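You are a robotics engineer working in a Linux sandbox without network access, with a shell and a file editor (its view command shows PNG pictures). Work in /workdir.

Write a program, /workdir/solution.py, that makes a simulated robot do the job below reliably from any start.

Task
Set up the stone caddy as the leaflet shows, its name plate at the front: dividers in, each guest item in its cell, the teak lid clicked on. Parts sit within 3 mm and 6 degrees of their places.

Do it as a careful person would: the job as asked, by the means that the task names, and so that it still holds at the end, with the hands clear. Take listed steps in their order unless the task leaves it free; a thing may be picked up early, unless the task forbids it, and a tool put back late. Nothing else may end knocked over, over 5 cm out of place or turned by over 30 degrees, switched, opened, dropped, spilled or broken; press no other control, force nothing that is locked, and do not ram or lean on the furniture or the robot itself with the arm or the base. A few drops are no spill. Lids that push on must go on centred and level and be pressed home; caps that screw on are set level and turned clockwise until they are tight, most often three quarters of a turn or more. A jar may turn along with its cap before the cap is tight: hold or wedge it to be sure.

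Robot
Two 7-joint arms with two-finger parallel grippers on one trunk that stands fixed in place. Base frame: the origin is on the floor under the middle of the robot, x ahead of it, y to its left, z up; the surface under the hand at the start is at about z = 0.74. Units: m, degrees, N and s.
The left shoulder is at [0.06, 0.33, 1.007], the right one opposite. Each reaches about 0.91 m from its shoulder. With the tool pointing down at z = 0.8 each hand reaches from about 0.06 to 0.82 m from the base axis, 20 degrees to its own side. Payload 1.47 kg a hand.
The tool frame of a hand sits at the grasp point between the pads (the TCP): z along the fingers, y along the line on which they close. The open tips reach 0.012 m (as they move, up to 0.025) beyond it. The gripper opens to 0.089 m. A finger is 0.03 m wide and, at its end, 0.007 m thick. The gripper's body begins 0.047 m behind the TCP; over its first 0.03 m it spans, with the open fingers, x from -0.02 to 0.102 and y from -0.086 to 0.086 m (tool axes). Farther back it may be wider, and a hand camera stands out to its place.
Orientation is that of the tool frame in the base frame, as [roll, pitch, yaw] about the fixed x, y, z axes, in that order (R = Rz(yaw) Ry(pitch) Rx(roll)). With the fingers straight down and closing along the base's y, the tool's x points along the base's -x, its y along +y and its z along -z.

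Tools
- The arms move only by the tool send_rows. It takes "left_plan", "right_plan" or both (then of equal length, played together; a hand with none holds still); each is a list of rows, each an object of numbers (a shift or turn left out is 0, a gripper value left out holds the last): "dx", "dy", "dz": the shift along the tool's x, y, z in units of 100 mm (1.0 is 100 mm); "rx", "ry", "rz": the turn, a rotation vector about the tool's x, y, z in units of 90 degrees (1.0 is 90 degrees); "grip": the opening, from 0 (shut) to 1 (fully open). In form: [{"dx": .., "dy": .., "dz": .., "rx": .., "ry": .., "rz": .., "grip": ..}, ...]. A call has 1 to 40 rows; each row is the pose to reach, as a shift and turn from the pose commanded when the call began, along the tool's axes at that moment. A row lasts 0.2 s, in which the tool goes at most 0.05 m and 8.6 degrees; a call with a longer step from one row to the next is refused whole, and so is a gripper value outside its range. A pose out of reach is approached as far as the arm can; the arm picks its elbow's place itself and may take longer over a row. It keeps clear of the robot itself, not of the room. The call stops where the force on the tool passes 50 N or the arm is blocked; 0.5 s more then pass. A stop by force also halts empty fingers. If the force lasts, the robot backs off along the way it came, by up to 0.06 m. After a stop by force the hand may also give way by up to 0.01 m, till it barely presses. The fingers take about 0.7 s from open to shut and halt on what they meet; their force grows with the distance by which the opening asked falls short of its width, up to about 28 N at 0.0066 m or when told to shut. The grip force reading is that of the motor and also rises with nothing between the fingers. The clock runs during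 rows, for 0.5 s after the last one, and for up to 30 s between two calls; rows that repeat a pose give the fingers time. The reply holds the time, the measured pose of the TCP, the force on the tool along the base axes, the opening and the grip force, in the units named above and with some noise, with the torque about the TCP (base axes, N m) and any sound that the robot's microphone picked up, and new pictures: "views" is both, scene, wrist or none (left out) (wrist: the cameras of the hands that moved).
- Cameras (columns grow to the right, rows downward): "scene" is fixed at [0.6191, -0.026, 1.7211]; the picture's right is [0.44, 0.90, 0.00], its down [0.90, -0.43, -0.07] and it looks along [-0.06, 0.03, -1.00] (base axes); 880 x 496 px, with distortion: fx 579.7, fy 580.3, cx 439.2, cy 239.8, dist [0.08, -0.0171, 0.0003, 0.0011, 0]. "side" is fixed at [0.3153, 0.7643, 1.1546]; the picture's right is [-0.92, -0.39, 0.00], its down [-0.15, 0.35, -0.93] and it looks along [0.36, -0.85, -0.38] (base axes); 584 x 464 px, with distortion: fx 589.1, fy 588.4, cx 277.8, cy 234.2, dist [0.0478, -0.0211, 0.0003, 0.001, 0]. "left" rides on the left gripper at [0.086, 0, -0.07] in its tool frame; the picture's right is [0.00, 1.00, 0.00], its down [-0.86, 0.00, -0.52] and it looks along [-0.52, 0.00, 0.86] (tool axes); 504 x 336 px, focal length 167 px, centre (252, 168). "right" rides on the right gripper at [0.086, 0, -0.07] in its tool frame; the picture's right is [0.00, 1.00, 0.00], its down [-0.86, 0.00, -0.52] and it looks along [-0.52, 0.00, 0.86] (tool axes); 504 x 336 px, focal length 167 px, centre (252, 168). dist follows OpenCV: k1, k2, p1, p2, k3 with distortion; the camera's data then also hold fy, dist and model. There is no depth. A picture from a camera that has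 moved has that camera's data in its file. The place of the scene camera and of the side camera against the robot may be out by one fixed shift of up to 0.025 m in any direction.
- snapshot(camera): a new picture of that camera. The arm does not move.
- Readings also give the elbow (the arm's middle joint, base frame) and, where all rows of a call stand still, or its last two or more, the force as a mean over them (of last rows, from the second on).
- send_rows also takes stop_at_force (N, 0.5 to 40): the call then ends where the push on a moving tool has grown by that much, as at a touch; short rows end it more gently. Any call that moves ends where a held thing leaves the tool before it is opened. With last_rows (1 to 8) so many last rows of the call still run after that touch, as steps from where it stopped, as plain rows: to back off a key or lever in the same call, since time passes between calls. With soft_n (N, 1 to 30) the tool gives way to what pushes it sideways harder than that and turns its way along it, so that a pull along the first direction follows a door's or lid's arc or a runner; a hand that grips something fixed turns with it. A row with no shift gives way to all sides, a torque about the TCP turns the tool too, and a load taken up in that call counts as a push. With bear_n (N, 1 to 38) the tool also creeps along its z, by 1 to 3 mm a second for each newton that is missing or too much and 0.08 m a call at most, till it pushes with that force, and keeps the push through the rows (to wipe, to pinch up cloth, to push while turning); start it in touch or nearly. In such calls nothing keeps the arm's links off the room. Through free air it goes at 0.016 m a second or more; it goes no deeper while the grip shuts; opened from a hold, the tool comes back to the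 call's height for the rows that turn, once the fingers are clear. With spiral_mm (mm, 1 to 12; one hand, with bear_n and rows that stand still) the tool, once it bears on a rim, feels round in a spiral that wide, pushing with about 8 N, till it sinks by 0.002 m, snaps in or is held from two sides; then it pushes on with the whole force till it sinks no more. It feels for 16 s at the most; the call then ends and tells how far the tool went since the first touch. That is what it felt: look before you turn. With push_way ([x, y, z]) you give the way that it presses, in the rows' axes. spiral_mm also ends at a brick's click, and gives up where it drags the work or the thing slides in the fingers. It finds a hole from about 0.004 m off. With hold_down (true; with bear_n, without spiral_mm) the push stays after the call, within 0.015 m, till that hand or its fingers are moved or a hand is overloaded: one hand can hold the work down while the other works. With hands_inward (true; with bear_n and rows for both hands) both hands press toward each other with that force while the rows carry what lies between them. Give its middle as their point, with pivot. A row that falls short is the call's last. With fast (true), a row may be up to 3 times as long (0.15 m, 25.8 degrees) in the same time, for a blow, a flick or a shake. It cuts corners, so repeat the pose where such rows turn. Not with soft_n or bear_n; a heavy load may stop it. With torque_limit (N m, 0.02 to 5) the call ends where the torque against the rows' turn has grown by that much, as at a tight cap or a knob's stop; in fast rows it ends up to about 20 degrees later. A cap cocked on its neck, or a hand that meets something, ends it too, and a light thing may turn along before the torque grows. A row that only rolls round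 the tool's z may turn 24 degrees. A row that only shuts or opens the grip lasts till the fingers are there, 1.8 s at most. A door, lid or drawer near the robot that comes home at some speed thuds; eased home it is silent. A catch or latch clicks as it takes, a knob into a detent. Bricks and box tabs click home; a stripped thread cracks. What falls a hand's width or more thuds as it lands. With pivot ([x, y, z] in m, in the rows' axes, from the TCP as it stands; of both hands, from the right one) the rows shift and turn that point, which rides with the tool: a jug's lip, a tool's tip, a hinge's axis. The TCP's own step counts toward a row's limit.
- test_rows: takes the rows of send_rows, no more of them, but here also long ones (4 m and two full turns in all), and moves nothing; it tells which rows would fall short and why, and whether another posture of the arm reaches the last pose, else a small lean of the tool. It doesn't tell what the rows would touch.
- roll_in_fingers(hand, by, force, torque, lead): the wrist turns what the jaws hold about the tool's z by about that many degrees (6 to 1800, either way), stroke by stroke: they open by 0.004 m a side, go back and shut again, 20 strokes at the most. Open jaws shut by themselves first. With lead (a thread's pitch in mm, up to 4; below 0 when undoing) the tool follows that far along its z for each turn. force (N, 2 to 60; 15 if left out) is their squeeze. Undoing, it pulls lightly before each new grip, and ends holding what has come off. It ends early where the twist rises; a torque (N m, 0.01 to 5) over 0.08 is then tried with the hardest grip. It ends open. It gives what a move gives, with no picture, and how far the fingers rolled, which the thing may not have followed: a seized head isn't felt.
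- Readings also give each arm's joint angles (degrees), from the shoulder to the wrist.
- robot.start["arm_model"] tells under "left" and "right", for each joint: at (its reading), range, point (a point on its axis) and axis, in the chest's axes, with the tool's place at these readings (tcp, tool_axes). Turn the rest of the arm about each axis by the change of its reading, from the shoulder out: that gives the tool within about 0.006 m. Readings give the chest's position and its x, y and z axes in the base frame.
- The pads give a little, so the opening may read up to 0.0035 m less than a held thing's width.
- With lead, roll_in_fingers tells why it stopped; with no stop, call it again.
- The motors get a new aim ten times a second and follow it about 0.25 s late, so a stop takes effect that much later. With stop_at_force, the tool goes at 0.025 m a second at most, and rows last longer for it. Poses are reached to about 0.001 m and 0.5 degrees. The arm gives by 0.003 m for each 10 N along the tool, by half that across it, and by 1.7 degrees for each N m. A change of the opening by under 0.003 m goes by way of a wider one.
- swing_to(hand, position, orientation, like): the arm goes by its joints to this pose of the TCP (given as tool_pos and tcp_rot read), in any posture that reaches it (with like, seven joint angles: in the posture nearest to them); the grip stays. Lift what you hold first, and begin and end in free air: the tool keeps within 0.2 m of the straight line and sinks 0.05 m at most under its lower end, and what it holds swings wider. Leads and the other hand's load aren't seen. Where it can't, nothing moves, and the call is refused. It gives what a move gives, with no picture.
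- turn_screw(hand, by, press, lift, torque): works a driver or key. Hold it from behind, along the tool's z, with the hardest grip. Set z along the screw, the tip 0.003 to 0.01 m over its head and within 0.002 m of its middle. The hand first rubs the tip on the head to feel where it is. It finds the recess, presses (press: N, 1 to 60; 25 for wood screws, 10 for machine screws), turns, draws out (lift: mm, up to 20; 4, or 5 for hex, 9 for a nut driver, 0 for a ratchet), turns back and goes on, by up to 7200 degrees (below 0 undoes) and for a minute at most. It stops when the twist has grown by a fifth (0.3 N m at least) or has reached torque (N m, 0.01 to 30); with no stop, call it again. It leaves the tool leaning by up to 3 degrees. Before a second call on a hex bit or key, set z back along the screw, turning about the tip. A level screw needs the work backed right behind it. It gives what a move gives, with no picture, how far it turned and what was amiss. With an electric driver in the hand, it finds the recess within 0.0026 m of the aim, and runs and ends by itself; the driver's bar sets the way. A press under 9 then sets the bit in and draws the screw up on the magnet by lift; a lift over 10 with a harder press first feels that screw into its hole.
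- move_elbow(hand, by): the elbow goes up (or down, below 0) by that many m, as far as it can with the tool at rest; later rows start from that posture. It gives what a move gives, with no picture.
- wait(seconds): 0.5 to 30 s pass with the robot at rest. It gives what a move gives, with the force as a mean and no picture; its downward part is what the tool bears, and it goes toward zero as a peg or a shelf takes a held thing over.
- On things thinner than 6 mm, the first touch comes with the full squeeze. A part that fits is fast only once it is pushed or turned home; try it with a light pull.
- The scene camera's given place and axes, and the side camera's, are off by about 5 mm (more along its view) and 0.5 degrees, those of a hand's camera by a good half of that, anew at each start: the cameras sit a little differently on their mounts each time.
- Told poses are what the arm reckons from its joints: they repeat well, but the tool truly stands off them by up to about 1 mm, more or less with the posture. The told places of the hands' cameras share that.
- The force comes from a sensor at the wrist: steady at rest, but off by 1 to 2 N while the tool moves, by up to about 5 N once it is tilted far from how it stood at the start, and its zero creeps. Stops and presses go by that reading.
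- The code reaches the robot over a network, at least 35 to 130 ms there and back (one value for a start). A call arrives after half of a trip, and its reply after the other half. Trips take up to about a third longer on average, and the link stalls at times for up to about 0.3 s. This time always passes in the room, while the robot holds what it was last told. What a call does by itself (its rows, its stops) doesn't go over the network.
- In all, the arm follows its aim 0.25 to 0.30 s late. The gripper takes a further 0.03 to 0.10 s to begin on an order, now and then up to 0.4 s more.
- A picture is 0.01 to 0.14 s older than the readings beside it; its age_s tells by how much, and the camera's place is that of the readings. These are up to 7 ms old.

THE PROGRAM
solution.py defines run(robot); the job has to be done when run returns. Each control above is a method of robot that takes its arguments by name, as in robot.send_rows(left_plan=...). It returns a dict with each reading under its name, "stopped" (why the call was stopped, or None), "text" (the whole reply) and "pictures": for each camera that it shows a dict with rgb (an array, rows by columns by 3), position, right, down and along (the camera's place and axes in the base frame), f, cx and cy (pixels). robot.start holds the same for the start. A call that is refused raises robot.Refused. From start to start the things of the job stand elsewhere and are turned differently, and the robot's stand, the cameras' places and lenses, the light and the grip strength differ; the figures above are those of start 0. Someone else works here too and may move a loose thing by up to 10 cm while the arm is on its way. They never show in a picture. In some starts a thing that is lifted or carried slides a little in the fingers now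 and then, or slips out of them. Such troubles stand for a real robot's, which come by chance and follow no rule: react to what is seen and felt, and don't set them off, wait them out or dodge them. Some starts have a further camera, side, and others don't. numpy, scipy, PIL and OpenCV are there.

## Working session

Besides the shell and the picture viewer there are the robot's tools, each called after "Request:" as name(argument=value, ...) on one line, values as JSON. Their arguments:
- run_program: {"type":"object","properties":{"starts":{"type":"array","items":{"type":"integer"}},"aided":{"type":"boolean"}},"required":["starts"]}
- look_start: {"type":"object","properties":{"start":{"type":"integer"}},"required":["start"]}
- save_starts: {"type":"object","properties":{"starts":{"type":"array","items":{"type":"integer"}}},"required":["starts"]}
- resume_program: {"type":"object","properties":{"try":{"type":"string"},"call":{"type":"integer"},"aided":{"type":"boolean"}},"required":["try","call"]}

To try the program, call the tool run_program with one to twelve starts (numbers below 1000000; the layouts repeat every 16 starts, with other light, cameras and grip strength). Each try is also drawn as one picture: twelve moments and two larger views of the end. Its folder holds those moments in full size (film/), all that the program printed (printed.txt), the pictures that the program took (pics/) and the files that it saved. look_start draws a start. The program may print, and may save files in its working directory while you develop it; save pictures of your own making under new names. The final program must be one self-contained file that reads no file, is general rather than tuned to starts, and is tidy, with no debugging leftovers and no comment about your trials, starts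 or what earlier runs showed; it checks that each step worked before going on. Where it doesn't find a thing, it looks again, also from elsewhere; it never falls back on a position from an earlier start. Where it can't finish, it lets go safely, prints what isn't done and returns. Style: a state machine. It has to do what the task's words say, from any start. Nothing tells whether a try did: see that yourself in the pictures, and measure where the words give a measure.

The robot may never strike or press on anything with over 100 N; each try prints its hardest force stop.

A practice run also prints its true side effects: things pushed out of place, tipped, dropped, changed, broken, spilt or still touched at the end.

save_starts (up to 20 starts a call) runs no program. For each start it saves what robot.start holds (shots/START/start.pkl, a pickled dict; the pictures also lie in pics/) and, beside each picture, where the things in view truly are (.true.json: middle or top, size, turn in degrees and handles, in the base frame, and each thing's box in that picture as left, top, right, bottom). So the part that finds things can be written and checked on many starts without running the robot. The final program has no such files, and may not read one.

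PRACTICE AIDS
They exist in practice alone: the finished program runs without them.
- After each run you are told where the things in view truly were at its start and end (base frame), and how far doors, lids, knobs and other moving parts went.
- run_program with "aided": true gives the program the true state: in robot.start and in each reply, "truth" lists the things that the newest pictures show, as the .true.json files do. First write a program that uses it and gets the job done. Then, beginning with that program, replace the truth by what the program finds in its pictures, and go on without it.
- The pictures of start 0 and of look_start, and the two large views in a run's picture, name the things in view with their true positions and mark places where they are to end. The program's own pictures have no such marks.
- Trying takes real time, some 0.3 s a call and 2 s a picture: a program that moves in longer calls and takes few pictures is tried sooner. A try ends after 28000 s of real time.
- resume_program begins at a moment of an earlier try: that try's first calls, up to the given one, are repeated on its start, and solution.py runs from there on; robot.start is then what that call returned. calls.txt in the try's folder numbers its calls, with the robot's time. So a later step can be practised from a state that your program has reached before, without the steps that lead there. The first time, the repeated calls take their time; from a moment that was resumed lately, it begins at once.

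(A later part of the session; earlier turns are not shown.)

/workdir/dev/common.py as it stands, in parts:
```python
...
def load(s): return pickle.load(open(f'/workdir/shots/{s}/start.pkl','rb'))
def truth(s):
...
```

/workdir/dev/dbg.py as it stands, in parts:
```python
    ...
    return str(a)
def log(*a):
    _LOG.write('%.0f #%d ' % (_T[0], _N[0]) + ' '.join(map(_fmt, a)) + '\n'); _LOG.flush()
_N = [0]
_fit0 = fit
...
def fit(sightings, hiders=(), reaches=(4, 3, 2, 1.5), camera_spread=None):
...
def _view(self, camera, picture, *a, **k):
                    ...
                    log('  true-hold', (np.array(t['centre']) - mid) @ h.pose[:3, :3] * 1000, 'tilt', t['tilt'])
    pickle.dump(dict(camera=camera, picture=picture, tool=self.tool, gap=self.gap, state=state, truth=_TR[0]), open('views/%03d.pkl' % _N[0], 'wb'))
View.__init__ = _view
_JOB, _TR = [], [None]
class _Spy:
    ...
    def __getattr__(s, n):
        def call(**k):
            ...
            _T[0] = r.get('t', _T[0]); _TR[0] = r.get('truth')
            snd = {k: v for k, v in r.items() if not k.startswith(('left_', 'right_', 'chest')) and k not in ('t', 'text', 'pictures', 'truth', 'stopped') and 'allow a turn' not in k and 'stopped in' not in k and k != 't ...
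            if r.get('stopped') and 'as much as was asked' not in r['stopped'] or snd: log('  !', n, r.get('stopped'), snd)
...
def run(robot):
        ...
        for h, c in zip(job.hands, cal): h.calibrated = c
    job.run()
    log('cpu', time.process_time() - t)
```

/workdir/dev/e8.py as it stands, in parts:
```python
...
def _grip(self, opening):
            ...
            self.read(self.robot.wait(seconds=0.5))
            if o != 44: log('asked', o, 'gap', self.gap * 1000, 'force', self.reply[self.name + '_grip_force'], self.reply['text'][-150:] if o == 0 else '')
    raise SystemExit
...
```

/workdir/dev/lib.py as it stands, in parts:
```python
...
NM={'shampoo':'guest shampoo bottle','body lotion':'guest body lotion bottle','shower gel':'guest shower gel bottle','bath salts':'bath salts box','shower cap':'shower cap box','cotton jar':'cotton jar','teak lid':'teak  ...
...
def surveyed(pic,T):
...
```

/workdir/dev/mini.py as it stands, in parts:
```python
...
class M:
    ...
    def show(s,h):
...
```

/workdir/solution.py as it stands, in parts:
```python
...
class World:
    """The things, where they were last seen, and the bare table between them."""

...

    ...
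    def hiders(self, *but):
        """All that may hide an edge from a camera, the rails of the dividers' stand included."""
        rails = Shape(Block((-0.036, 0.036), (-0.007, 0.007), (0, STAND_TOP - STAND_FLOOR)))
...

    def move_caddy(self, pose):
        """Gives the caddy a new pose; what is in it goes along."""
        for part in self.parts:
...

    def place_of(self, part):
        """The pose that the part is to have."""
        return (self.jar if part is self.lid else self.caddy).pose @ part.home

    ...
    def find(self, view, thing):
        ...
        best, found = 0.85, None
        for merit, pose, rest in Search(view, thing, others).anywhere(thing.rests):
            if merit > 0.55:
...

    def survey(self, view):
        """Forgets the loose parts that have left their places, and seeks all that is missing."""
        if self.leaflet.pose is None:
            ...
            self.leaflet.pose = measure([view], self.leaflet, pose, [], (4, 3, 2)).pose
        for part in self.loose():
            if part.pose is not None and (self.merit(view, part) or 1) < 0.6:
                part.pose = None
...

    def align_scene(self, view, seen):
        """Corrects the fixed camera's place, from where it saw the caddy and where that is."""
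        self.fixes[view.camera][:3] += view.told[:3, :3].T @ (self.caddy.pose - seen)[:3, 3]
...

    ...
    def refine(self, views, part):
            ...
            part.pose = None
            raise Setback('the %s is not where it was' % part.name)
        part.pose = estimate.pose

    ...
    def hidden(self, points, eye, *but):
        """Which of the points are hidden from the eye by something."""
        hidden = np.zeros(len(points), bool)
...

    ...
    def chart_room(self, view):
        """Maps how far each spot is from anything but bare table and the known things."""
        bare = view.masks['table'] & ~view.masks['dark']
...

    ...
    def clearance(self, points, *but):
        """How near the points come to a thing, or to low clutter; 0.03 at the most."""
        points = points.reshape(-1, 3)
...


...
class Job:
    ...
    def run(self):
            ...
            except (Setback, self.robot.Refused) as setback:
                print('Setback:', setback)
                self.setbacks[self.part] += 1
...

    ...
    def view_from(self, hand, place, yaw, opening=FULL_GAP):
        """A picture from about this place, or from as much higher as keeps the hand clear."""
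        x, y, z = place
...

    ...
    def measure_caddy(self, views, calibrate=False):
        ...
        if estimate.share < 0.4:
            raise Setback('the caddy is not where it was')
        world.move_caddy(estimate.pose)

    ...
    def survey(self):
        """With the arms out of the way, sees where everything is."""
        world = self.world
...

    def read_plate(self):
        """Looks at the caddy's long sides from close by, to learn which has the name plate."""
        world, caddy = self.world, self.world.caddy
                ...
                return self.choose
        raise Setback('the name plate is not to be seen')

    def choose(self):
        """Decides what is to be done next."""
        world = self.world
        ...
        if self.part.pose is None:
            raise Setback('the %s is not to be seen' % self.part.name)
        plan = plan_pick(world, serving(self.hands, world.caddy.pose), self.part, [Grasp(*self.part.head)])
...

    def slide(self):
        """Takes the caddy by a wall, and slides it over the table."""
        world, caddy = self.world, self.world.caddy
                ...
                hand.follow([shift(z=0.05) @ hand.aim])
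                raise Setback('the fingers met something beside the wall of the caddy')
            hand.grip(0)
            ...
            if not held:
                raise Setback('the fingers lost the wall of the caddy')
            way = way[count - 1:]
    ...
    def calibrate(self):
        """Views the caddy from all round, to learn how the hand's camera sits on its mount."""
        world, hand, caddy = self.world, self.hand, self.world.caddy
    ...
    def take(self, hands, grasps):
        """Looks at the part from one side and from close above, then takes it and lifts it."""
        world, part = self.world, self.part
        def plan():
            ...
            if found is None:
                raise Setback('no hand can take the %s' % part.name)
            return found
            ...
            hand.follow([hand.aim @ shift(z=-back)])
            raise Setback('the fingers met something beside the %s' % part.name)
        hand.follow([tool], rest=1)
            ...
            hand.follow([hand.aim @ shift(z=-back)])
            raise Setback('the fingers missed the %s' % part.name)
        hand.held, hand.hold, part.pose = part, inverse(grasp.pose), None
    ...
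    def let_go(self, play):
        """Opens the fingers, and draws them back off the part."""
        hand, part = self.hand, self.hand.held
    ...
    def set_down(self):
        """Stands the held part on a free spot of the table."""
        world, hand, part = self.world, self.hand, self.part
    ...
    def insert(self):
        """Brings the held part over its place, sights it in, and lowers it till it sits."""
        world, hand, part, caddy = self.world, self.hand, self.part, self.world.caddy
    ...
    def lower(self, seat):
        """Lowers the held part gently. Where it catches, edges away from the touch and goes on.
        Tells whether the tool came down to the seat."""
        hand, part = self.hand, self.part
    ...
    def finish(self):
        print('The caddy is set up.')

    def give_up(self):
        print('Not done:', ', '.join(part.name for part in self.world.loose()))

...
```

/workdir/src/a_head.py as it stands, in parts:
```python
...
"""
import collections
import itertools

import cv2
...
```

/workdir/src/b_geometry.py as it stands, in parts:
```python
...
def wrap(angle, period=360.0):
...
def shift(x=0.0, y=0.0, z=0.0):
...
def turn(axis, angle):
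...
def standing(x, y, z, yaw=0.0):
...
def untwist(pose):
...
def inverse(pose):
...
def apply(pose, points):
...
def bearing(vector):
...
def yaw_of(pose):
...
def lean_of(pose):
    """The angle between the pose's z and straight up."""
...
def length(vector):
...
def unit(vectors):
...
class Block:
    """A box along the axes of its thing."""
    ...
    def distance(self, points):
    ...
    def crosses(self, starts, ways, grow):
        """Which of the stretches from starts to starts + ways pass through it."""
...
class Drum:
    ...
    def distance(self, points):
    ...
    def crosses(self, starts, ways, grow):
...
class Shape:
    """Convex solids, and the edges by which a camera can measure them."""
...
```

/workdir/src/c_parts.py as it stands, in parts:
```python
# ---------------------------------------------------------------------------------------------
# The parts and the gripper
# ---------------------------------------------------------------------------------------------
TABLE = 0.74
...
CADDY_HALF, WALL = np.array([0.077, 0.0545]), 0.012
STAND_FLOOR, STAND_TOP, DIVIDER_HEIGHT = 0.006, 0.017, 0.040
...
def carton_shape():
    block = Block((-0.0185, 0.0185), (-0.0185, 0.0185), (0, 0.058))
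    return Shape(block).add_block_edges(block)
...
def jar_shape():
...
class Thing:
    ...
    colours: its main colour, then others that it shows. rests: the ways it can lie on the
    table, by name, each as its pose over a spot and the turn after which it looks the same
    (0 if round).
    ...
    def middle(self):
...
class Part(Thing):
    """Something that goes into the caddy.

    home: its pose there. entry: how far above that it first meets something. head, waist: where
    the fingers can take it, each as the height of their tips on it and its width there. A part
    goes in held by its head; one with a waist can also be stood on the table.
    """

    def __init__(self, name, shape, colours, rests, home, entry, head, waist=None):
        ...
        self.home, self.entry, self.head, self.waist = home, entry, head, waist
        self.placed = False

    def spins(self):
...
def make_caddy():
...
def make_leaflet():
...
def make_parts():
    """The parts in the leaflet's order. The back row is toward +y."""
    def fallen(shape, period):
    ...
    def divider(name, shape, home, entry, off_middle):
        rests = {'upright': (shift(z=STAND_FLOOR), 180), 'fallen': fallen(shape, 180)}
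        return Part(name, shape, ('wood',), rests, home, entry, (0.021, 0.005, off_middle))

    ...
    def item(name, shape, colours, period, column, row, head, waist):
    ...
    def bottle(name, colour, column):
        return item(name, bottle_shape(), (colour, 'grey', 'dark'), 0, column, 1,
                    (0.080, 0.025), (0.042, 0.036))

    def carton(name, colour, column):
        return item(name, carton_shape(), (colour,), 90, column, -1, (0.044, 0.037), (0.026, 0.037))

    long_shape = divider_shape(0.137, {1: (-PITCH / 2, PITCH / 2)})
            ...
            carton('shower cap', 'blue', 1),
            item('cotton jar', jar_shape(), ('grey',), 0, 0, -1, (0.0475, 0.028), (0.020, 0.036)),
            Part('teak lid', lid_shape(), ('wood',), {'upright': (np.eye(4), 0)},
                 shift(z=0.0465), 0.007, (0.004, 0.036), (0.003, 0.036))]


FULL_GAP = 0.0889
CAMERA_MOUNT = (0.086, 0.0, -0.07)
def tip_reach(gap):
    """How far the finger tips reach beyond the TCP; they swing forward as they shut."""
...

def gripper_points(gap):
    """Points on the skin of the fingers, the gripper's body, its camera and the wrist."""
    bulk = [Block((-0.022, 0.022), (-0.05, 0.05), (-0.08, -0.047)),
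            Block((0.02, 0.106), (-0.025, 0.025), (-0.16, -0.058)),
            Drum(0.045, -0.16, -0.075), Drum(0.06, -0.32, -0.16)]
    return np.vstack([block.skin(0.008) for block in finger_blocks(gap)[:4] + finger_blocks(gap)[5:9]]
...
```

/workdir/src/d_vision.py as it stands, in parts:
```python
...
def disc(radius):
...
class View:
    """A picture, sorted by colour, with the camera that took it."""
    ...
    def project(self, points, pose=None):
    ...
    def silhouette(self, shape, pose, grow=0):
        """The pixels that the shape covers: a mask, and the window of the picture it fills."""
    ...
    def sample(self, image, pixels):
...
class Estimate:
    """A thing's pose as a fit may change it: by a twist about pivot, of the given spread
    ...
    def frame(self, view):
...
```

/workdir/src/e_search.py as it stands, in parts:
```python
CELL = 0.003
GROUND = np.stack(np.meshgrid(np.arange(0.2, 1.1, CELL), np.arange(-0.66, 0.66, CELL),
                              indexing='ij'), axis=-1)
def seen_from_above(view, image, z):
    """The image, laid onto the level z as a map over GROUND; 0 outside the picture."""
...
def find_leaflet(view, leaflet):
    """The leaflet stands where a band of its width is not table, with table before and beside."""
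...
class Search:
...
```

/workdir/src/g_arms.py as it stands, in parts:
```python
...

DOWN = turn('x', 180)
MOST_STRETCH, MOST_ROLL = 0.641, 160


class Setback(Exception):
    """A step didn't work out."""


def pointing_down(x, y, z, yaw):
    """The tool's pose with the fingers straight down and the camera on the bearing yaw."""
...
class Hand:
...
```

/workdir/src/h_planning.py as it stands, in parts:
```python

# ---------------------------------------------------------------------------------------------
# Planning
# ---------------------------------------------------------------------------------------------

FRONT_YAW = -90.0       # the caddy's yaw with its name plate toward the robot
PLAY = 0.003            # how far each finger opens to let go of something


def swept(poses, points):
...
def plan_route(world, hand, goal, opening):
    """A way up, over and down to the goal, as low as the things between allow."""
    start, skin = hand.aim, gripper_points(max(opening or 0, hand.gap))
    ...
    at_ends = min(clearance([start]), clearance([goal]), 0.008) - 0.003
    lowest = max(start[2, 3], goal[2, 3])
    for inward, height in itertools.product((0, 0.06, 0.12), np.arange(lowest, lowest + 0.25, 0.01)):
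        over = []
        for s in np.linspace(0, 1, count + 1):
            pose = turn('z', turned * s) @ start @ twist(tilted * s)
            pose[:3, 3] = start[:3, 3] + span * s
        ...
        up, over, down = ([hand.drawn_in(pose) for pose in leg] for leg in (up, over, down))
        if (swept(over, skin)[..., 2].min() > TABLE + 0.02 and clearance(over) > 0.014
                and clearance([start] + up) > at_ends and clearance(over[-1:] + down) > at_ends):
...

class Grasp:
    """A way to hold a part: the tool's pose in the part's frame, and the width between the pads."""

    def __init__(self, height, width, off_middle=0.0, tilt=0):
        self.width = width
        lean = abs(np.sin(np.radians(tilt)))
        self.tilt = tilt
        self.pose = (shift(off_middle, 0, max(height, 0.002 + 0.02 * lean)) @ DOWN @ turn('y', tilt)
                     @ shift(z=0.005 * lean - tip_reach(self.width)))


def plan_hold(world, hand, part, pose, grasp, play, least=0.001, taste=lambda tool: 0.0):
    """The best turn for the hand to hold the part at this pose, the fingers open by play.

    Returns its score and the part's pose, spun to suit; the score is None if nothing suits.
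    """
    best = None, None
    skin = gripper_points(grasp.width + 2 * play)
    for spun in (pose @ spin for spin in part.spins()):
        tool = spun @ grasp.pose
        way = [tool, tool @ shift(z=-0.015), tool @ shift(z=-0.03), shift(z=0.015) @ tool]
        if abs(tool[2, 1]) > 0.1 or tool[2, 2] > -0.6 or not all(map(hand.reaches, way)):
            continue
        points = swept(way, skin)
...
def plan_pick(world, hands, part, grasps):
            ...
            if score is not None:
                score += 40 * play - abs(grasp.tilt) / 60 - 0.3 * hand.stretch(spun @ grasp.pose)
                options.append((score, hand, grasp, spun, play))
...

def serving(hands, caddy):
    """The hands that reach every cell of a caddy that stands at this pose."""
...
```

```bash
cd /workdir && cp -r src dev/src_v1 && cat > src/f_world.py <<'E'


# ---------------------------------------------------------------------------------------------
# What is known of the table
# ---------------------------------------------------------------------------------------------

class World:
    """The things, where they were last seen, and the bare table between them."""

    def __init__(self):
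        self.fixes = {camera: np.zeros(6) for camera in ('scene', 'side', 'left', 'right')}
        self.leaflet, self.caddy, self.parts = make_leaflet(), make_caddy(), make_parts()
        self.jar, self.lid = self.parts[-2:]
        self.front_known = False
        self.room = np.zeros(GROUND.shape[:2], np.float32)

    def known(self, *but):
        return [thing for thing in [self.leaflet, self.caddy] + self.parts
                if thing.pose is not None and thing not in but]

    def loose(self):
        return [part for part in self.parts if not part.placed]

    def place_of(self, part):
        """The pose that the part is to have."""
        return (self.jar if part is self.lid else self.caddy).pose @ part.home

    def hiders(self, *but):
        """All that may hide an edge from a camera, the rails of the dividers' stand included."""
        rails = Shape(Block((-0.036, 0.036), (-0.007, 0.007), (0, STAND_TOP - STAND_FLOOR)))
        return ([(thing.shape, thing.pose) for thing in self.known(*but)]
                + [(rails, part.pose) for part in self.loose()
                   if part.pose is not None and part.rest == 'racked'])

    def hidden(self, points, eye, *but):
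        """Which of the points are hidden from the eye by something."""
        hidden = np.zeros(len(points), bool)
        for shape, pose in self.hiders(*but):
            starts = apply(inverse(pose), points)
            hidden |= shape.crosses(starts, apply(inverse(pose), eye) - starts, 0.005)
        return hidden

    def move_caddy(self, pose):
        """Gives the caddy a new pose; what is in it goes along."""
        for part in self.parts:
            if part.placed:
                part.pose = pose @ inverse(self.caddy.pose) @ part.pose
        self.caddy.pose = pose

    def others(self, thing):
        """What else is known; the parts in the caddy count as the caddy."""
        inside = [part for part in self.parts if part.placed and thing is self.caddy]
        return self.known(thing, *inside)

    def gone(self, view, thing, least):
        """Whether the view shows that the thing has left its place."""
        merit = Search(view, thing, self.others(thing)).merit(thing.pose)
        log('merit', view.camera, thing.name, merit)
        return merit is not None and merit < least

    def find(self, view, thing):
        """Seeks the thing all over the view; tells whether it was found."""
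        best, found = 0.85, None
        hiders = [(other.shape, other.pose) for other in self.others(thing)]
        for merit, pose, rest in Search(view, thing, self.others(thing)).anywhere(thing.rests):
            if merit > 0.5:
                estimate = measure([view], thing, pose, hiders)
                score = merit + 0.5 * estimate.share + 0.1 * (rest == next(iter(thing.rests)))
                log('find', view.camera, thing.name, rest, merit, estimate.share, estimate.pose[:3, 3] * 1000)
                if score > best:
                    best, found = score, (estimate.pose, rest)
        if found and thing is self.caddy and self.front_known:
            flipped = abs(wrap(yaw_of(found[0]) - yaw_of(thing.pose))) > 90
            self.move_caddy(found[0] @ turn('z', 180 * flipped))
        elif found:
            thing.pose, thing.rest = found
        return found is not None

    def survey(self, view):
        """Forgets the loose parts that have left their places, and seeks all that is missing."""
        if self.leaflet.pose is None:
            merit, pose = find_leaflet(view, self.leaflet)
            if merit < 0.5:
                raise Setback('the leaflet is not to be seen')
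            self.leaflet.pose = measure([view], self.leaflet, pose, [], (4, 3, 2)).pose
        for part in self.loose():
            if part.pose is not None and self.gone(view, part, 0.5):
                part.pose = None
        if self.caddy.pose is None or self.gone(view, self.caddy, 0.7):
            self.find(view, self.caddy)
        for part in self.loose():
            if part.pose is None and not part.held:
                self.find(view, part)
        self.chart_room(view)

    def align_scene(self, view, seen):
        """Corrects the fixed camera's place, from where it saw the caddy and where that is."""
        self.fixes[view.camera][:3] += view.told[:3, :3].T @ (self.caddy.pose - seen)[:3, 3]
        caddy = Estimate(self.caddy.shape, self.caddy.colours, self.caddy.pose, np.zeros(6))
        fit([(view, [caddy])], self.hiders(self.caddy), camera_spread=(0.02, 0.02, 0.015, 0.5, 0.5, 0.5))
        for thing in [self.leaflet] + self.loose():
            thing.pose = None
        self.survey(view)

    def plate_shows(self, view, side):
        """Whether the brass plate is seen on the caddy's long wall toward side."""
        y = CADDY_HALF[1] * np.sign(self.caddy.pose[:3, 1] @ side)
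        points = apply(self.caddy.pose, [(x, y, z) for x in np.linspace(-0.022, 0.022, 12)
                                         for z in np.linspace(0.008, 0.032, 13)])
        pixels = view.project(points)
        free = (view.inside(pixels) & (view.sample(view.covered, pixels[None])[0] < 0.1)
                & ~self.hidden(points, view.pose[:3, 3], self.caddy))
        brass = view.sample(view.masks['yellow'], pixels[None])[0]
        log('plate', free.mean(), brass[free].mean())
        return free.mean() > 0.3 and brass[free].mean() > 0.1

    def refine(self, views, part):
        """Measures a loose part from close by. The last of the views must show it there, and its
        neighbours where they were."""
        search = Search(views[-1], part, self.known(part))
        pose = part.pose if views[1:] else search.climb(part.pose, part.rests[part.rest][1])
        estimate = measure(views, part, pose, self.hiders(part), (6, 4, 3, 2, 1.5))
        merit = search.merit(estimate.pose) or 0
        log('refine', part.name, 'merit', merit, 'share', estimate.share, estimate.sought, 'climb', (pose - part.pose)[:2, 3] * 1000, 'moved', (estimate.pose - part.pose)[:2, 3] * 1000, wrap(yaw_of(estimate.pose) - yaw_of(part.pose)), 'at', estimate.pose[:2, 3] * 1000)
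        if merit < 0.3 or estimate.share < 0.5:
            part.pose = None
            raise Setback('the %s is not where it was' % part.name)
        part.pose = estimate.pose
        for other in self.loose():
            if (other is not part and other.pose is not None and other.waist
                    and length(other.middle - part.middle) < 0.25 and self.gone(views[-1], other, 0.1)):
                other.pose = None
                raise Setback('the %s has been moved' % other.name)

    def measure_hold(self, view, hand):
        """Measures how the held part sits in the fingers. It may have sunk there, and a divider
        may have pitched."""
        part, down = hand.held, -view.tool[2, :3]
        spread = (0.0004, 0.0003, 0.003, 0.2, 0 if part.waist else 4, 0.2)
        estimates = [Estimate(part.shape, part.colours, shift(*down * sunk) @ hand.hold, spread,
                              shift(z=tip_reach(hand.gap) - 0.006), in_hand=True)
                     for sunk in (0.001, 0.005, 0.009)[:3 if part.waist else 1]]
        for estimate in estimates:
            fit([(view, [estimate])], self.hiders())
        best = max(estimates, key=lambda estimate: estimate.share)
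        log('hold', part.name, (best.pose - hand.hold)[:3, 3] * 1000, np.degrees(best.change[3:6]), best.matched, best.sought)
        if abs(np.degrees(best.change[4])) > 1.2:
            hand.hold = best.pose
        elif part.waist:
            hand.hold = shift(*down * max(down @ (best.pose - hand.hold)[:3, 3], 0)) @ hand.hold

    def track(self, view, thing, spread, hiders=()):
        """Fits a thing that should be much where it was."""
        estimate = Estimate(thing.shape, thing.colours, thing.pose, spread)
        fit([(view, [estimate])], self.hiders(thing) + list(hiders))
        log('track', thing.name, estimate.change[:3] * 1000, np.degrees(estimate.change[3:6]), estimate.matched, estimate.sought)
        return estimate

    def sits(self, view, part):
        """Whether the view shows the part down at its place, and upright."""
        spin = 3 * bool(part.period)
        free = self.track(view, part, (0.001, 0.001, 0.004, 3, 3, spin))
        if free.share < 0.4 or free.change[2] > 0.0035 or lean_of(free.pose) > 5:
            return False
        if part.waist:
            part.pose = self.track(view, part, (0.001, 0.001, 0, 0, 0, spin)).pose
        return True

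    def chart_room(self, view):
        """Maps how far each spot is from anything but bare table and the known things."""
        bare = view.masks['table'] & ~view.masks['dark']
        for thing in self.known(self.leaflet):
            if thing.rest != 'racked':
                mask, window = view.silhouette(thing.shape, thing.pose, 5)
                bare[window] |= mask
        bare = cv2.morphologyEx(bare.astype(np.uint8), cv2.MORPH_CLOSE, disc(2))
        chart = seen_from_above(view, bare, TABLE + STAND_TOP / 2) > 0.5
        self.room = cv2.distanceTransform(chart.astype(np.uint8), cv2.DIST_L2, 5) * CELL

    def room_at(self, points):
        cells = np.round((points[..., :2] - GROUND[0, 0]) / CELL).astype(int)
        cells = np.clip(cells, 0, np.array(self.room.shape) - 1)
        return self.room[cells[..., 0], cells[..., 1]]

    def clearance(self, points, *but):
        """How near the points come to a thing, or to low clutter; 0.03 at the most."""
        points = points.reshape(-1, 3)
        least = 0.03
        low = points[points[:, 2] < TABLE + STAND_TOP + least]
        if len(low):
            above = np.maximum(low[:, 2] - TABLE - STAND_TOP, 0)
            least = min(least, np.hypot(self.room_at(low), above).min())
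        for thing in self.known(*but):
            corners = apply(thing.pose, thing.shape.corners)
            near = np.all((points > corners.min(0) - least) & (points < corners.max(0) + least), 1)
            if near.any():
                local = apply(inverse(thing.pose), points[near])
                least = min(least, thing.shape.distance(local).min())
        return least
E
cat > src/i_job.py <<'E'


# ---------------------------------------------------------------------------------------------
# The job
# ---------------------------------------------------------------------------------------------

class Job:
    """The state machine. Each state is a method that returns the next state, or raises a
    Setback, which leads to the state recover."""

    MOST_SETBACKS = 8       # for any one part

    def __init__(self, robot):
        self.robot, self.world = robot, World()
        self.hands = [Hand(robot, 'left', 1), Hand(robot, 'right', -1)]
        self.scene = None                   # the newest view of the fixed camera
        self.hand, self.part, self.grasp = self.hands[0], None, None
        self.way = []                       # the poses through which the caddy is to slide
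        self.caddy_set = None               # where the caddy was found fit to be filled
        self.setbacks = collections.Counter()

    def run(self):
        state = self.survey
        while state:
            try:
                state = state()
            except (Setback, self.robot.Refused) as setback:
                print('Setback:', setback)
                self.setbacks[self.part] += 1
                state = self.give_up if self.setbacks[self.part] > self.MOST_SETBACKS else self.recover

    # The states that see and decide

    def survey(self):
        """With the arms out of the way, sees where everything is."""
        for hand in self.hands:
            self.withdraw(hand)
        self.scene = self.snapshot('scene')
        self.world.survey(self.scene)
        if self.world.caddy.pose is None:
            return self.search
        return self.choose if self.world.front_known else self.read_plate

    def search(self):
        """Looks from elsewhere for what the fixed camera doesn't show."""
        world = self.world
        thing = world.caddy if world.caddy.pose is None else self.part
        for hand, (x, y, yaw) in itertools.product(self.hands, ((0.6, 0.1, 90), (0.5, 0.25, -90))):
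            view = self.view_from(hand, (x, y * hand.side, 0.98), yaw * hand.side)
            if world.find(view, thing):
                return self.choose if world.front_known else self.read_plate
        raise Setback('the %s is not to be seen' % thing.name)

    def read_plate(self):
        """Looks at the caddy's long sides from close by, to learn which has the name plate."""
        world, caddy = self.world, self.world.caddy
        hand, seen = self.nearest(caddy.middle), caddy.pose
        near_side = caddy.pose[:3, 1] * -np.sign(caddy.pose[0, 1])
        self.measure_caddy([self.view_from(hand, caddy.middle + (0, 0, 0.13), bearing(near_side) + 45)])
        world.align_scene(self.scene, seen)
        for side, askew in ((near_side, 0), (-near_side, 0), (near_side, 40), (near_side, -40)):
            place = caddy.middle + apply(turn('z', askew), side * 0.07) + (0, 0, 0.11)
            if world.plate_shows(self.view_from(hand, place, bearing(side) + askew), side):
                caddy.pose = caddy.pose @ turn('z', 180 * (caddy.pose[:3, 1] @ side > 0))
                world.front_known = True
                return self.choose
        raise Setback('the name plate is not to be seen')

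    def choose(self):
        """Decides what is to be done next."""
        world = self.world
        if self.caddy_set is None or np.abs(world.caddy.pose - self.caddy_set).max() > 0.1:
            self.way, blockers = plan_slide(world, self.hands)
            self.part = blockers[0] if blockers else None
            if blockers or self.way:
                return self.pick_to_shift if blockers else self.slide
            self.caddy_set = world.caddy.pose
        if not world.loose():
            return self.finish
        self.part = world.loose()[0]
        if self.part.pose is None:
            return self.search
        plan = plan_pick(world, serving(self.hands, world.caddy.pose), self.part, [self.part.head])
        if plan is None:
            return self.pick_to_shift
        self.hand = plan[0]
        return self.pick_to_insert if self.hand.calibrated else self.calibrate

    def calibrate(self):
        """Views the caddy from all round, to learn how the hand's camera sits on its mount."""
        hand, caddy = self.hand, self.world.caddy
        yaws = sorted((yaw_of(caddy.pose) + 45 + 90 * i for i in range(4)),
                      key=lambda yaw: hand.roll(pointing_down(*caddy.middle, yaw)))
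        self.measure_caddy([self.view_from(hand, caddy.middle + (0, 0, 0.085), yaw) for yaw in yaws], True)
        hand.calibrated = True
        return self.choose

    # The states that handle things

    def slide(self):
        """Takes the caddy by a wall, and slides it over the table."""
        world, caddy, way = self.world, self.world.caddy, self.way
        while len(way) > 1:
            hand, grip, count = plan_wall_grip(world, self.hands, way)
            self.travel(hand, hand.drawn_in(shift(z=0.07) @ caddy.pose @ grip), 0.036)
            self.measure_caddy([hand.look(world.fixes)])
            if length((caddy.pose - way[0])[:3, 3]) > 0.012:
                raise Setback('the caddy is not where it was')
            hand.follow([shift(z=0.03) @ caddy.pose @ grip], 0.02)
            if hand.feel(caddy.pose @ grip, 6, 0.005):
                raise Setback('the fingers met something beside the wall of the caddy')
            hand.grip(0)
            try:
                if abs(hand.gap - WALL) < 0.004:
                    hand.follow([pose @ grip for pose in way[1:count]], 0.015, rest=2)
                if abs(hand.gap - WALL) > 0.004:
                    raise Setback('the fingers lost the wall of the caddy')
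                moved = hand.pose @ inverse(grip)
                world.move_caddy(standing(*moved[:2, 3], TABLE, yaw_of(moved)))
            finally:
                hand.grip(0.03)
                hand.follow([hand.drawn_in(shift(z=0.05) @ hand.aim)])
            way = way[count - 1:]
        self.way, self.caddy_set = [], caddy.pose
        return self.survey

    def pick_to_shift(self):
        """Takes a part that is in the caddy's way, out of a serving hand's reach, or fallen."""
        part = self.part
        slants = (0, 15, -15, 30, -30, 45, -45) if part.waist else ()
        self.take(self.hands, [part.head] + [part.waist.slanted(slant) for slant in slants])
        return self.set_down

    def set_down(self):
        """Stands the held part on a free spot of the table."""
        world, hand, part = self.world, self.hand, self.part
        servers = serving(self.hands, self.way[-1] if self.way else world.caddy.pose)
        spot = plan_spot(world, hand, part, self.grasp, servers, self.way)
        tool = spot @ inverse(hand.hold)
        self.travel(hand, shift(z=0.016) @ tool)
        hand.feel(shift(z=-0.004) @ tool, 3, 0.002)
        self.let_go(0.008)
        part.pose, part.rest = spot, 'upright'
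        return self.survey

    def pick_to_insert(self):
        self.take([self.hand], [self.part.head])
        return self.insert

    def insert(self):
        """Brings the held part over its place, sights it in, and lowers it till it sits."""
        world, hand, part = self.world, self.hand, self.part
        spin = plan_insertion(world, hand, part)
        above = shift(z=part.entry + 0.014) @ world.place_of(part) @ spin @ inverse(hand.hold)
        while part.waist and world.hidden([(above @ hand.hold)[:3, 3]], apply(above, CAMERA_MOUNT))[0]:
            above = shift(z=0.005) @ above
        self.travel(hand, hand.drawn_in(above))
        self.sight_in()
        seat = world.place_of(part) @ spin @ inverse(hand.hold)
        hand.settle(shift(z=part.entry + 0.008) @ seat)
        if not self.lower(seat) or (part is world.lid and not self.click()):
            hand.follow([shift(z=part.entry + 0.014) @ seat], 0.01)
            raise Setback('the %s does not go home' % part.name)
        self.let_go(0.0013 if part is world.lid else PLAY)
        part.pose = world.place_of(part) @ spin
        return self.check

    def check(self):
        """Looks whether the part, let go, sits at its place."""
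        hand, part = self.hand, self.part
        hand.follow([hand.drawn_in(shift(z=0.02) @ hand.aim)])
        part.rest = 'upright'
        if not self.world.sits(hand.look(self.world.fixes), part):
            part.pose = None
            raise Setback('the %s does not sit at its place' % part.name)
        part.placed = True
        return self.survey

    def recover(self):
        """Goes on after a setback: with the part if it is still held, else from a new survey."""
        hand = self.hand
        if hand.held:
            hand.grip(self.grasp.shut)
            if self.grasp.holds(hand.gap):
                again = self.caddy_set is not None and self.grasp is self.part.head and not self.way
                return self.insert if again and self.setbacks[self.part] % 3 else self.set_down
            hand.held.held, hand.held = False, None
        return self.survey

    def finish(self):
        print('The caddy is set up.')

    def give_up(self):
        """Puts down what is held, draws the hands back, and tells what is left."""
        with contextlib.suppress(Setback, self.robot.Refused):
            if self.hand.held:
                self.set_down()
            for hand in self.hands:
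                self.withdraw(hand)
        print('Not done:', ', '.join(part.name for part in self.world.loose()))

    # Moves and looks that the states are made of

    def nearest(self, place):
        return min(self.hands, key=lambda hand: length(place - hand.shoulder))

    def travel(self, hand, goal, opening=None):
        for other in self.hands:
            if other is not hand:
                self.withdraw(other)
        hand.follow(plan_route(self.world, hand, goal, opening), opening=opening, rest=1)

    def withdraw(self, hand):
        if not hand.parked:
            roll = hand.roll(hand.pose)
            if hand.pose[2, 3] < 0.95 or abs(roll) > 120:
                x, y, _ = hand.shoulder + unit((hand.pose[:3, 3] - hand.shoulder) * (1, 1, 0)) * 0.4
                goal = pointing_down(x, y, 1.0, hand.azimuth(hand.pose) + np.clip(roll, -110, 110))
                hand.follow(plan_route(self.world, hand, goal, None))
            hand.park()

    def snapshot(self, camera):
        return View(camera, self.robot.snapshot(camera=camera)['pictures'][camera], self.world.fixes)

    def view_from(self, hand, place, yaw, opening=FULL_GAP):
        """A picture from about this place, or from as much higher as keeps the hand clear."""
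        x, y, z = place
        roll = np.clip(hand.roll(pointing_down(x, y, z, yaw)), 5 - MOST_ROLL, MOST_ROLL - 5)
        yaw, skin = bearing(np.array(place) - hand.shoulder) + roll, gripper_points(opening)
        while self.world.clearance(apply(hand.drawn_in(pointing_down(x, y, z, yaw)), skin)) < 0.016:
            x, z = x - 0.004, z + 0.006
        self.travel(hand, hand.drawn_in(pointing_down(x, y, z, yaw)), opening)
        return hand.look(self.world.fixes)

    def measure_caddy(self, views, calibrate=False):
        world, caddy = self.world, self.world.caddy
        start = Search(views[0], caddy, world.others(caddy)).climb(caddy.pose, True)
        estimate = Estimate(caddy.shape, caddy.colours, start, (0.005, 0.005, 0, 0, 0, 3))
        fit([(view, [estimate]) for view in views], world.hiders(caddy), (8, 6, 4, 3, 2, 1.5, 1.5),
            (0.004,) * 3 + (0.5,) * 3 if calibrate else None)
        log('caddy', calibrate, (estimate.pose - caddy.pose)[:2, 3] * 1000, estimate.matched, estimate.sought, estimate.change[6], world.fixes[views[0].camera][:3] * 1000, np.degrees(world.fixes[views[0].camera][3:]))
        if estimate.share < 0.4:
            raise Setback('the caddy is not where it was')
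        world.move_caddy(estimate.pose)

    def take(self, hands, grasps):
        """Looks at the part from one side and from close above, then takes it and lifts it."""
        world, part = self.world, self.part

        def plan():
            found = plan_pick(world, hands, part, grasps)
            if found is None:
                raise Setback('no hand can take the %s' % part.name)
            return found

        hand, grasp, part.pose, play = plan()
        tool, top = part.pose @ grasp.pose, apply(part.pose, part.shape.corners)[:, 2].max()
        roll = hand.roll(tool)
        yaw = hand.azimuth(tool) + roll - np.copysign(60, roll)
        views = [self.view_from(hand, (*part.middle[:2], top + 0.055), yaw)]
        world.refine(views, part)
        hands = [hand]
        hand, grasp, part.pose, play = plan()
        tool, opening = part.pose @ grasp.pose, grasp.width + 2 * play
        back = (top + 0.008 - apply(tool, (0, 0, tip_reach(grasp.width)))[2]) / -tool[2, 2]
        self.travel(hand, hand.drawn_in(tool @ shift(z=-back - 0.02)), opening)
        hand.follow([hand.drawn_in(tool @ shift(z=-back))], 0.02, rest=1)
        world.refine(views + [hand.look(world.fixes)], part)
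        tool = part.pose @ grasp.pose
        hand.follow([hand.drawn_in(tool @ shift(z=-back))])
        if hand.feel(tool, 5, 0.005):
            hand.follow([hand.aim @ shift(z=-back)])
            raise Setback('the fingers met something beside the %s' % part.name)
        hand.follow([tool], rest=1)
        offset = (inverse(hand.pose) @ part.pose)[:3, 3]
        hand.grip(grasp.shut)
        log('grip', part.name, hand.gap * 1000, hand.reply[hand.name + '_grip_force'], 'slant', grasp.slant, 'play', play * 1000)
        if not grasp.holds(hand.gap):
            hand.grip(opening)
            hand.follow([hand.aim @ shift(z=-back)])
            raise Setback('the fingers missed the %s' % part.name)
        hand.held, hand.hold, part.pose, part.held = part, inverse(grasp.pose), None, True
        hand.hold[[0, 2], 3] = offset[[0, 2]]
        self.hand, self.grasp = hand, grasp
        hand.follow([shift(z=0.015) @ hand.aim], 0.005)

    def sight_in(self):
        """Measures the held part and what it goes into in one picture."""
        world, hand, caddy = self.world, self.hand, self.world.caddy
        view = hand.look(world.fixes)
        world.measure_hold(view, hand)
        held = [(hand.held.shape, hand.pose @ hand.hold)]
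        estimate = world.track(view, caddy, (0.0005, 0.0005, 0, 0, 0, 0.3), held)
        if estimate.share < 0.5:
            world.find(view, caddy)
            raise Setback('the caddy is not where it was')
        world.move_caddy(estimate.pose)
        if hand.held is world.lid:
            world.jar.pose = world.track(view, world.jar, (0.0005, 0.0005, 0, 0, 0, 0), held).pose

    def lower(self, seat):
        """Lowers the held part gently. Where it catches, edges away from the touch and goes on.
        Tells whether the tool came down to the seat."""
        hand, part = self.hand, self.part
        free = hand.load
        for _ in range(8):
            hand.feel(shift(z=seat[2, 3] - 0.004 - hand.aim[2, 3]) @ hand.aim, 2.5, 0.0015)
            height = hand.pose[2, 3] - seat[2, 3]
            log('lower', part.name, 'at', untwist(inverse(seat) @ hand.pose)[:3] * 1000, np.degrees(untwist(inverse(seat) @ hand.pose)[3:]))
            if not self.grasp.holds(hand.gap):
                raise Setback('the %s has slipped out' % part.name)
            if height < 0.002:
                return True
            hand.follow([shift(z=-0.0012) @ hand.aim], rest=2)
            force, torque = (hand.load - free) @ hand.pose[:3, :3]
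            log('   press', untwist(inverse(seat) @ hand.pose)[:3] * 1000, force, torque)
            if force[2] > -0.7:
                continue
            if height < min(0.012, part.entry / 2):
                return True
            step = np.clip(0.0004 * force[:2], -0.0006, 0.0006)
            if part.waist:      # a high touch is on a divider, a low one on the caddy's rim
                outward = self.world.caddy.pose[:3, :2] @ np.sign(part.home[:2, 3])
                step += (0.0007 if height > 0.036 else -0.0007) * outward @ hand.pose[:3, :2]
            elif abs(force[1]) < -0.7 * force[2]:       # the torque tells which end touches
                touch = -torque[1] / force[2] - hand.hold[0, 3]
                step[0] -= 0.0007 * np.sign(touch) * (abs(touch) > 0.025)
            hand.follow([shift(z=0.003) @ hand.aim @ shift(*step)], rest=2)
        return False

    def click(self):
        """Presses the lid down till it is heard to snap home; tells whether it was."""
        hand, start, snapped = self.hand, self.hand.aim, False
        for depth in np.arange(0.002, 0.0121, 0.002):
            hand.send([shift(z=-depth) @ start] * 2)
            log('click', depth * 1000, (hand.pose - start)[:3, 3] * 1000, hand.load[0])
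            if 'snap' in hand.reply.get('heard', ''):
                snapped = True
                break
        hand.follow([start], rest=1)
        return snapped

    def let_go(self, play):
        """Opens the fingers, and draws them back off the part."""
        hand, part = self.hand, self.hand.held
        part.pose, part.held, hand.held = hand.pose @ hand.hold, False, None
        hand.grip(self.grasp.width + 2 * play)
        hand.follow([hand.drawn_in(hand.aim @ shift(z=self.grasp.height - part.top - 0.02))], 0.01)


def run(robot):
    Job(robot).run()
E
python - <<'E'
p='src/a_head.py'; s=open(p).read()
s=s.replace("import collections\n","import collections\nimport contextlib\n")
s+='''

class Setback(Exception):
    """A step didn't work out."""
'''
open(p,'w').write(s)
p='src/g_arms.py'; s=open(p).read()
s=s.replace('''class Setback(Exception):
    """A step didn't work out."""


''','').replace("DOWN = turn('x', 180)\n","")
open(p,'w').write(s)

p='src/c_parts.py'; s=open(p).read()
grip=s[s.index('FULL_GAP = 0.0889'):].replace('\n\n\n\ndef gripper_points','\n\n\ndef gripper_points')
s=s[:s.index('FULL_GAP = 0.0889')].rstrip()+'\n'
s=s.replace('# The parts and the gripper','# The parts')
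gripper='''

# ---------------------------------------------------------------------------------------------
# The gripper
# ---------------------------------------------------------------------------------------------

DOWN = turn('x', 180)
'''+grip+'''

class Grasp:
    """A way to hold a part: the height of the finger tips on it, and its width there.

    gentle: the fingers squeeze with about 10 N, which dents no carton. slant: how far the tool
    leans from the part's axis. pose is that of the tool in the part's frame.
    """

    def __init__(self, height, width, gentle=False, off_middle=0.0, slant=0):
        self.height, self.width, self.gentle, self.slant = height, width, gentle, slant
        self.shut = max(width - (0.0032 if gentle else 0.008), 0)
        lean = abs(np.sin(np.radians(slant)))
        self.pose = (shift(off_middle, 0, max(height, 0.002 + 0.02 * lean)) @ DOWN @ turn('y', slant)
                     @ shift(z=0.005 * lean - tip_reach(width)))

    def slanted(self, slant):
        return Grasp(self.height, self.width, self.gentle, slant=slant)

    def holds(self, gap):
        """Whether fingers that were told to shut on the part have it, by the gap that is left."""
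        return (self.shut + self.width) / 2 < gap < self.width + 0.004
'''
open('src/b_gripper.py','w').write(gripper)
s=s.replace('''    home: its pose there. entry: how far above that it first meets something. head, waist: where
    the fingers can take it, each as the height of their tips on it and its width there. A part
    goes in held by its head; one with a waist can also be stood on the table.
''','''    home: its pose there. entry: how far above that it first meets something. head: the grasp by
    which it goes in. waist: a grasp round its body, which may be slanted; dividers have none.
''')
s=s.replace("        self.placed = False\n","        self.placed = self.held = False\n")
s=s.replace("""        rests = {'upright': (shift(z=STAND_FLOOR), 180), 'fallen': fallen(shape, 180)}
        return Part(name, shape, ('wood',), rests, home, entry, (0.021, 0.005, off_middle))""","""        rests = {'racked': (shift(z=STAND_FLOOR), 180), 'upright': (np.eye(4), 180),
                 'fallen': fallen(shape, 180)}
        return Part(name, shape, ('wood',), rests, home, entry, Grasp(0.021, 0.005, False, off_middle))""")
s=s.replace("(0.080, 0.025), (0.042, 0.036))","Grasp(0.080, 0.025), Grasp(0.042, 0.036, True))")
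s=s.replace("return item(name, carton_shape(), (colour,), 90, column, -1, (0.044, 0.037), (0.026, 0.037))","return item(name, carton_shape(), (colour,), 90, column, -1,\n                    Grasp(0.042, 0.0368, True), Grasp(0.026, 0.0368, True))")
s=s.replace("item('cotton jar', jar_shape(), ('grey',), 0, 0, -1, (0.0475, 0.028), (0.020, 0.036)),","item('cotton jar', jar_shape(), ('grey',), 0, 0, -1,\n                 Grasp(0.0475, 0.0287), Grasp(0.020, 0.036)),")
s=s.replace("0.007, (0.004, 0.036), (0.003, 0.036))","0.007, Grasp(0.003, 0.036), Grasp(0.003, 0.036))")
s=s.replace("Block((-0.0185, 0.0185), (-0.0185, 0.0185), (0, 0.058))","Block((-0.0184, 0.0184), (-0.0184, 0.0184), (0, 0.058))")
s=s.replace("    table, by name, each as","    table, by name and the usual one first, each as")
open(p,'w').write(s)

p='src/h_planning.py'; s=open(p).read()
s=s.replace(s[s.index('class Grasp:'):s.index('def plan_hold')],'')
s=s.replace("abs(grasp.tilt) / 60","abs(grasp.slant) / 60")
s=s.replace('''def serving(hands''','''def plan_insertion(world, hand, part):
    """How to spin the held part at its place so that the fingers have most room, and the camera
    looks from outside. Fingers may brush the cartons, which are loose in their cells."""
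    def outward(tool):
        return 6 * length((apply(tool, CAMERA_MOUNT) - world.caddy.middle)[:2])

    score, spun = plan_hold(world, hand, part, world.place_of(part), part.head, PLAY, -0.004, outward)
    if score is None:
        raise Setback('the hand has no room at the place of the %s' % part.name)
    return inverse(world.place_of(part)) @ spun


def serving(hands''')
s=s.replace('''    """A way up, over and down to the goal, as low as the things between allow."""''','''    """A way up, over and down to the goal, as low as the things between allow. A long way passes
    above all loose parts, since one may have been moved into it."""''')
s=s.replace('''    lowest = max(start[2, 3], goal[2, 3])
''','''    lowest = max(start[2, 3], goal[2, 3])
    floor = TABLE + 0.02
    if length(span[:2]) > 0.05:
        floor = TABLE + max([0.012] + [part.top for part in world.loose() if not part.held]) + 0.008
''')
s=s.replace("swept(over, skin)[..., 2].min() > TABLE + 0.02","swept(over, skin)[..., 2].min() > floor")
open(p,'w').write(s)
p='src/f_world.py'; s=open(p).read()
s=s.replace(".anywhere(thing.rests):",".anywhere(thing.rests):").replace("""        for part in self.loose():
            if part.pose is None and not part.held:""","""        for part in self.loose():
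            if part.pose is None and not part.held:""")
open(p,'w').write(s)
p='dev/dbg.py'; s=open(p).read()
s=s.replace("    pickle.dump(dict(camera=camera","""    if _TR[0] and w and camera == 'scene':
        for th in w.known(w.leaflet):
            nm = th.name.replace('first ', '').replace('second ', '')
            ts = [t for t in _TR[0] if nm in t['name']]
            if ts:
                t = min(ts, key=lambda t: length(th.middle - t['centre']))
                if length(th.middle - t['centre']) > 0.006 or t['tilt'] > 2: log('  TRUE', th.name, (np.array(t['centre']) - th.middle) * 1000, 'tilt', t['tilt'])
        for th in w.parts:
            if th.pose is None: log('  TRUE missing', th.name, [(t['centre'], t['yaw'], t['tilt']) for t in _TR[0] if th.name.replace('first ', '').replace('second ', '') in t['name']]) if w.front_known else None
    pickle.dump(dict(camera=camera""")
s=s.replace("    job.run()\n","    try: job.run()\n    except Exception: log(traceback.format_exc()); raise\n")
s=s.replace("def log(*a):\n","def log(*a):\n    if a[0] == 'merit' and (a[3] is None or a[3] > 0.72): return\n")
open(p,'w').write(s)
E
rm -f dev/resume.pkl; dev/build.sh dev/dbg.py; cat dev/t5.py dev/t6.py
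```

```text
from lib import *
import time
ims=[]
for s in (0,1,5,8,9,15):
    t0=time.time()
    r=pickle.load(open(f'/workdir/runs/007_start{s}/scene.pkl','rb')); T=truth(s)
    w,v=surveyed(r['pictures']['scene'],T); out=[]
    for th in w.parts:
        if th.pose is None: out.append(th.name+' NONE'); continue
        t=min([t for t in T if t['name']==NM[th.name]],key=lambda t:length(th.middle-t['centre']))
        out.append('%s%s %.2f %.0f%s'%(th.name[:3],'!' if th.rest!='upright' else '',w.merit(v,th),length(th.middle-t['centre'])*1000,' %.0fd'%wrap(yaw_of(th.pose)-t['yaw'],th.period) if th.period else ''))
    print(s,'%.1fs'%(time.time()-t0),' | '.join(out))
    room=cv2.cvtColor(np.uint8(np.clip(w.room[::-1,::-1]*4000,0,200)+55*(w.room[::-1,::-1]>0)),cv2.COLOR_GRAY2BGR)
    ims.append(np.hstack([cv2.resize(outline(v,w.known()),(532,300),interpolation=cv2.INTER_AREA),room[:300]]))
cv2.imwrite('out/a.png',grid(ims,2))
from lib import *
import time
H=hands()
for s in (0,1,5,8,9,15):
    r=pickle.load(open(f'/workdir/runs/007_start{s}/scene.pkl','rb')); T=truth(s)
    w,v=surveyed(r['pictures']['scene'],T); t0=time.time()
    way,bl=plan_slide(w,H); print(s,'%.1fs'%(time.time()-t0),np.round(w.caddy.pose[:2,3],2),round(yaw_of(w.caddy.pose)),len(way),way and np.round(way[-1][:2,3],2),[b.name for b in bl])
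    for b in bl: b.pose=None
    if way: h,g,c=plan_wall_grip(w,H,way); print('  ',h.name,c,np.round(g[:3,3],3))
    for p in w.parts:
        if p.pose is None: continue
        pl=plan_pick(w,serving(H,way[-1] if way else w.caddy.pose),p,[Grasp(p.head)])
        if pl is None:
            pl=plan_pick(w,H,p,[Grasp(p.head)]+[Grasp(p.waist,t) for t in (0,15,-15,30,-30,45,-45)]) if p.waist else None
            print('   relay',p.name,pl and (pl[0].name,pl[1].tilt,pl[3]))
    print('   %.1fs'%(time.time()-t0))
```

```bash
cd /workdir && ls src && python -m pyflakes solution.py 2>&1 | head; cat > dev/t11.py <<'E'
import sys; sys.path.insert(0,'/workdir/dev')
from lib import *
import lib,time
lib.log=lambda *a:None
H=hands()
for s in (0,1,5,8,9,15):
    r=pickle.load(open(f'/workdir/runs/007_start{s}/scene.pkl','rb')); T=truth(s); t0=time.time()
    w,v=surveyed(r['pictures']['scene'],T); out=[]
    for th in [w.caddy]+w.parts:
        if th.pose is None: out.append(th.name+' NONE'); continue
        t=min([t for t in T if t['name']==NM[th.name]],key=lambda t:length(th.middle-t['centre']))
        out.append('%s %s %.2f %.0f'%(th.name[:3],th.rest[0],Search(v,th,w.others(th)).merit(th.pose),length(th.middle-t['centre'])*1000))
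    print(s,'%.1fs'%(time.time()-t0),' | '.join(out)); t0=time.time()
    way,bl=plan_slide(w,H); print('   ',len(way),way and np.round(way[-1][:2,3],2),[b.name for b in bl])
    for b in bl: b.pose=None
    if way: h,g,c=plan_wall_grip(w,H,way); w.caddy.pose=way[-1]
    for p in w.parts:
        if p.pose is not None:
            pl=plan_pick(w,serving(H,w.caddy.pose),p,[p.head])
            if pl is None:
                pl=plan_pick(w,H,p,[p.head]+[p.waist.slanted(t) for t in (0,15,-15,30,-30,45,-45)]) if p.waist else None
                print('   relay',p.name,pl and (pl[0].name,pl[1].slant,pl[3]))
        p.pose=None
        for h in serving(H,w.caddy.pose): plan_insertion(w,h,p)
        p.pose=w.place_of(p); p.placed=True; p.rest='upright'
    print('   %.1fs'%(time.time()-t0))
E
python dev/t11.py
```

```text
a_head.py
b_geometry.py
b_gripper.py
c_parts.py
d_vision.py
e_search.py
f_world.py
g_arms.py
h_planning.py
i_job.py
python3.13: No module named pyflakes
0 14.7s cad u 0.96 0 | lon r 0.69 1 | fir r 0.77 6 | sec r 0.79 1 | sha u 0.95 0 | bod u 0.98 1 | sho u 0.64 1 | bat u 0.88 1 | sho u 0.92 1 | cot u 0.93 1 | tea u 0.82 1
    10 [0.52 0.08] ['shampoo']
   relay bath salts ('right', 15, 0.012)
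   3.7s
1 14.8s cad u 0.97 0 | lon r 0.83 1 | fir r 0.80 1 | sec r 0.79 1 | sha u 0.92 2 | bod u 0.96 2 | sho u 0.68 2 | bat u 0.91 1 | sho u 0.89 1 | cot u 0.91 3 | tea u 0.85 2
    5 [ 0.56 -0.02] []
   3.0s
5 14.1s cad u 0.94 0 | lon r 0.59 3 | fir r 0.80 2 | sec r 0.81 4 | sha u 0.97 1 | bod u 0.92 2 | sho u 0.62 3 | bat u 0.87 1 | sho u 0.94 2 | cot u 0.87 1 | tea u 0.82 1
    7 [0.58 0.02] ['shampoo']
   relay body lotion ('right', 30, 0.012)
   relay shower cap ('right', 30, 0.012)
   2.6s
8 13.3s cad u 0.97 0 | lon r 0.78 1 | fir r 0.82 1 | sec r 0.79 0 | sha u 0.89 2 | bod u 0.95 1 | sho u 0.87 2 | bat u 0.95 1 | sho u 0.90 0 | cot u 0.94 2 | tea u 0.87 1
    2 [ 0.62 -0.08] []
   relay cotton jar ('right', 15, 0.012)
   2.0s
9 14.8s cad u 0.95 0 | lon r 0.74 1 | fir r 0.84 1 | sec r 0.81 1 | sha u 0.87 3 | bod u 0.95 3 | sho u 0.78 3 | bat u 0.95 3 | sho u 0.90 1 | cot u 0.93 4 | tea u 0.86 1
    16 [0.56 0.04] ['shower cap', 'teak lid']
   relay body lotion ('right', 15, 0.012)
   2.9s
15 14.0s cad u 0.97 0 | lon r 0.59 1 | fir r 0.77 1 | sec r 0.80 0 | sha u 0.94 2 | bod u 0.93 2 | sho u 0.68 3 | bat u 0.86 2 | sho u 0.89 2 | cot u 0.81 2 | tea u 0.77 2
    15 [0.56 0.04] []
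   2.7s
```

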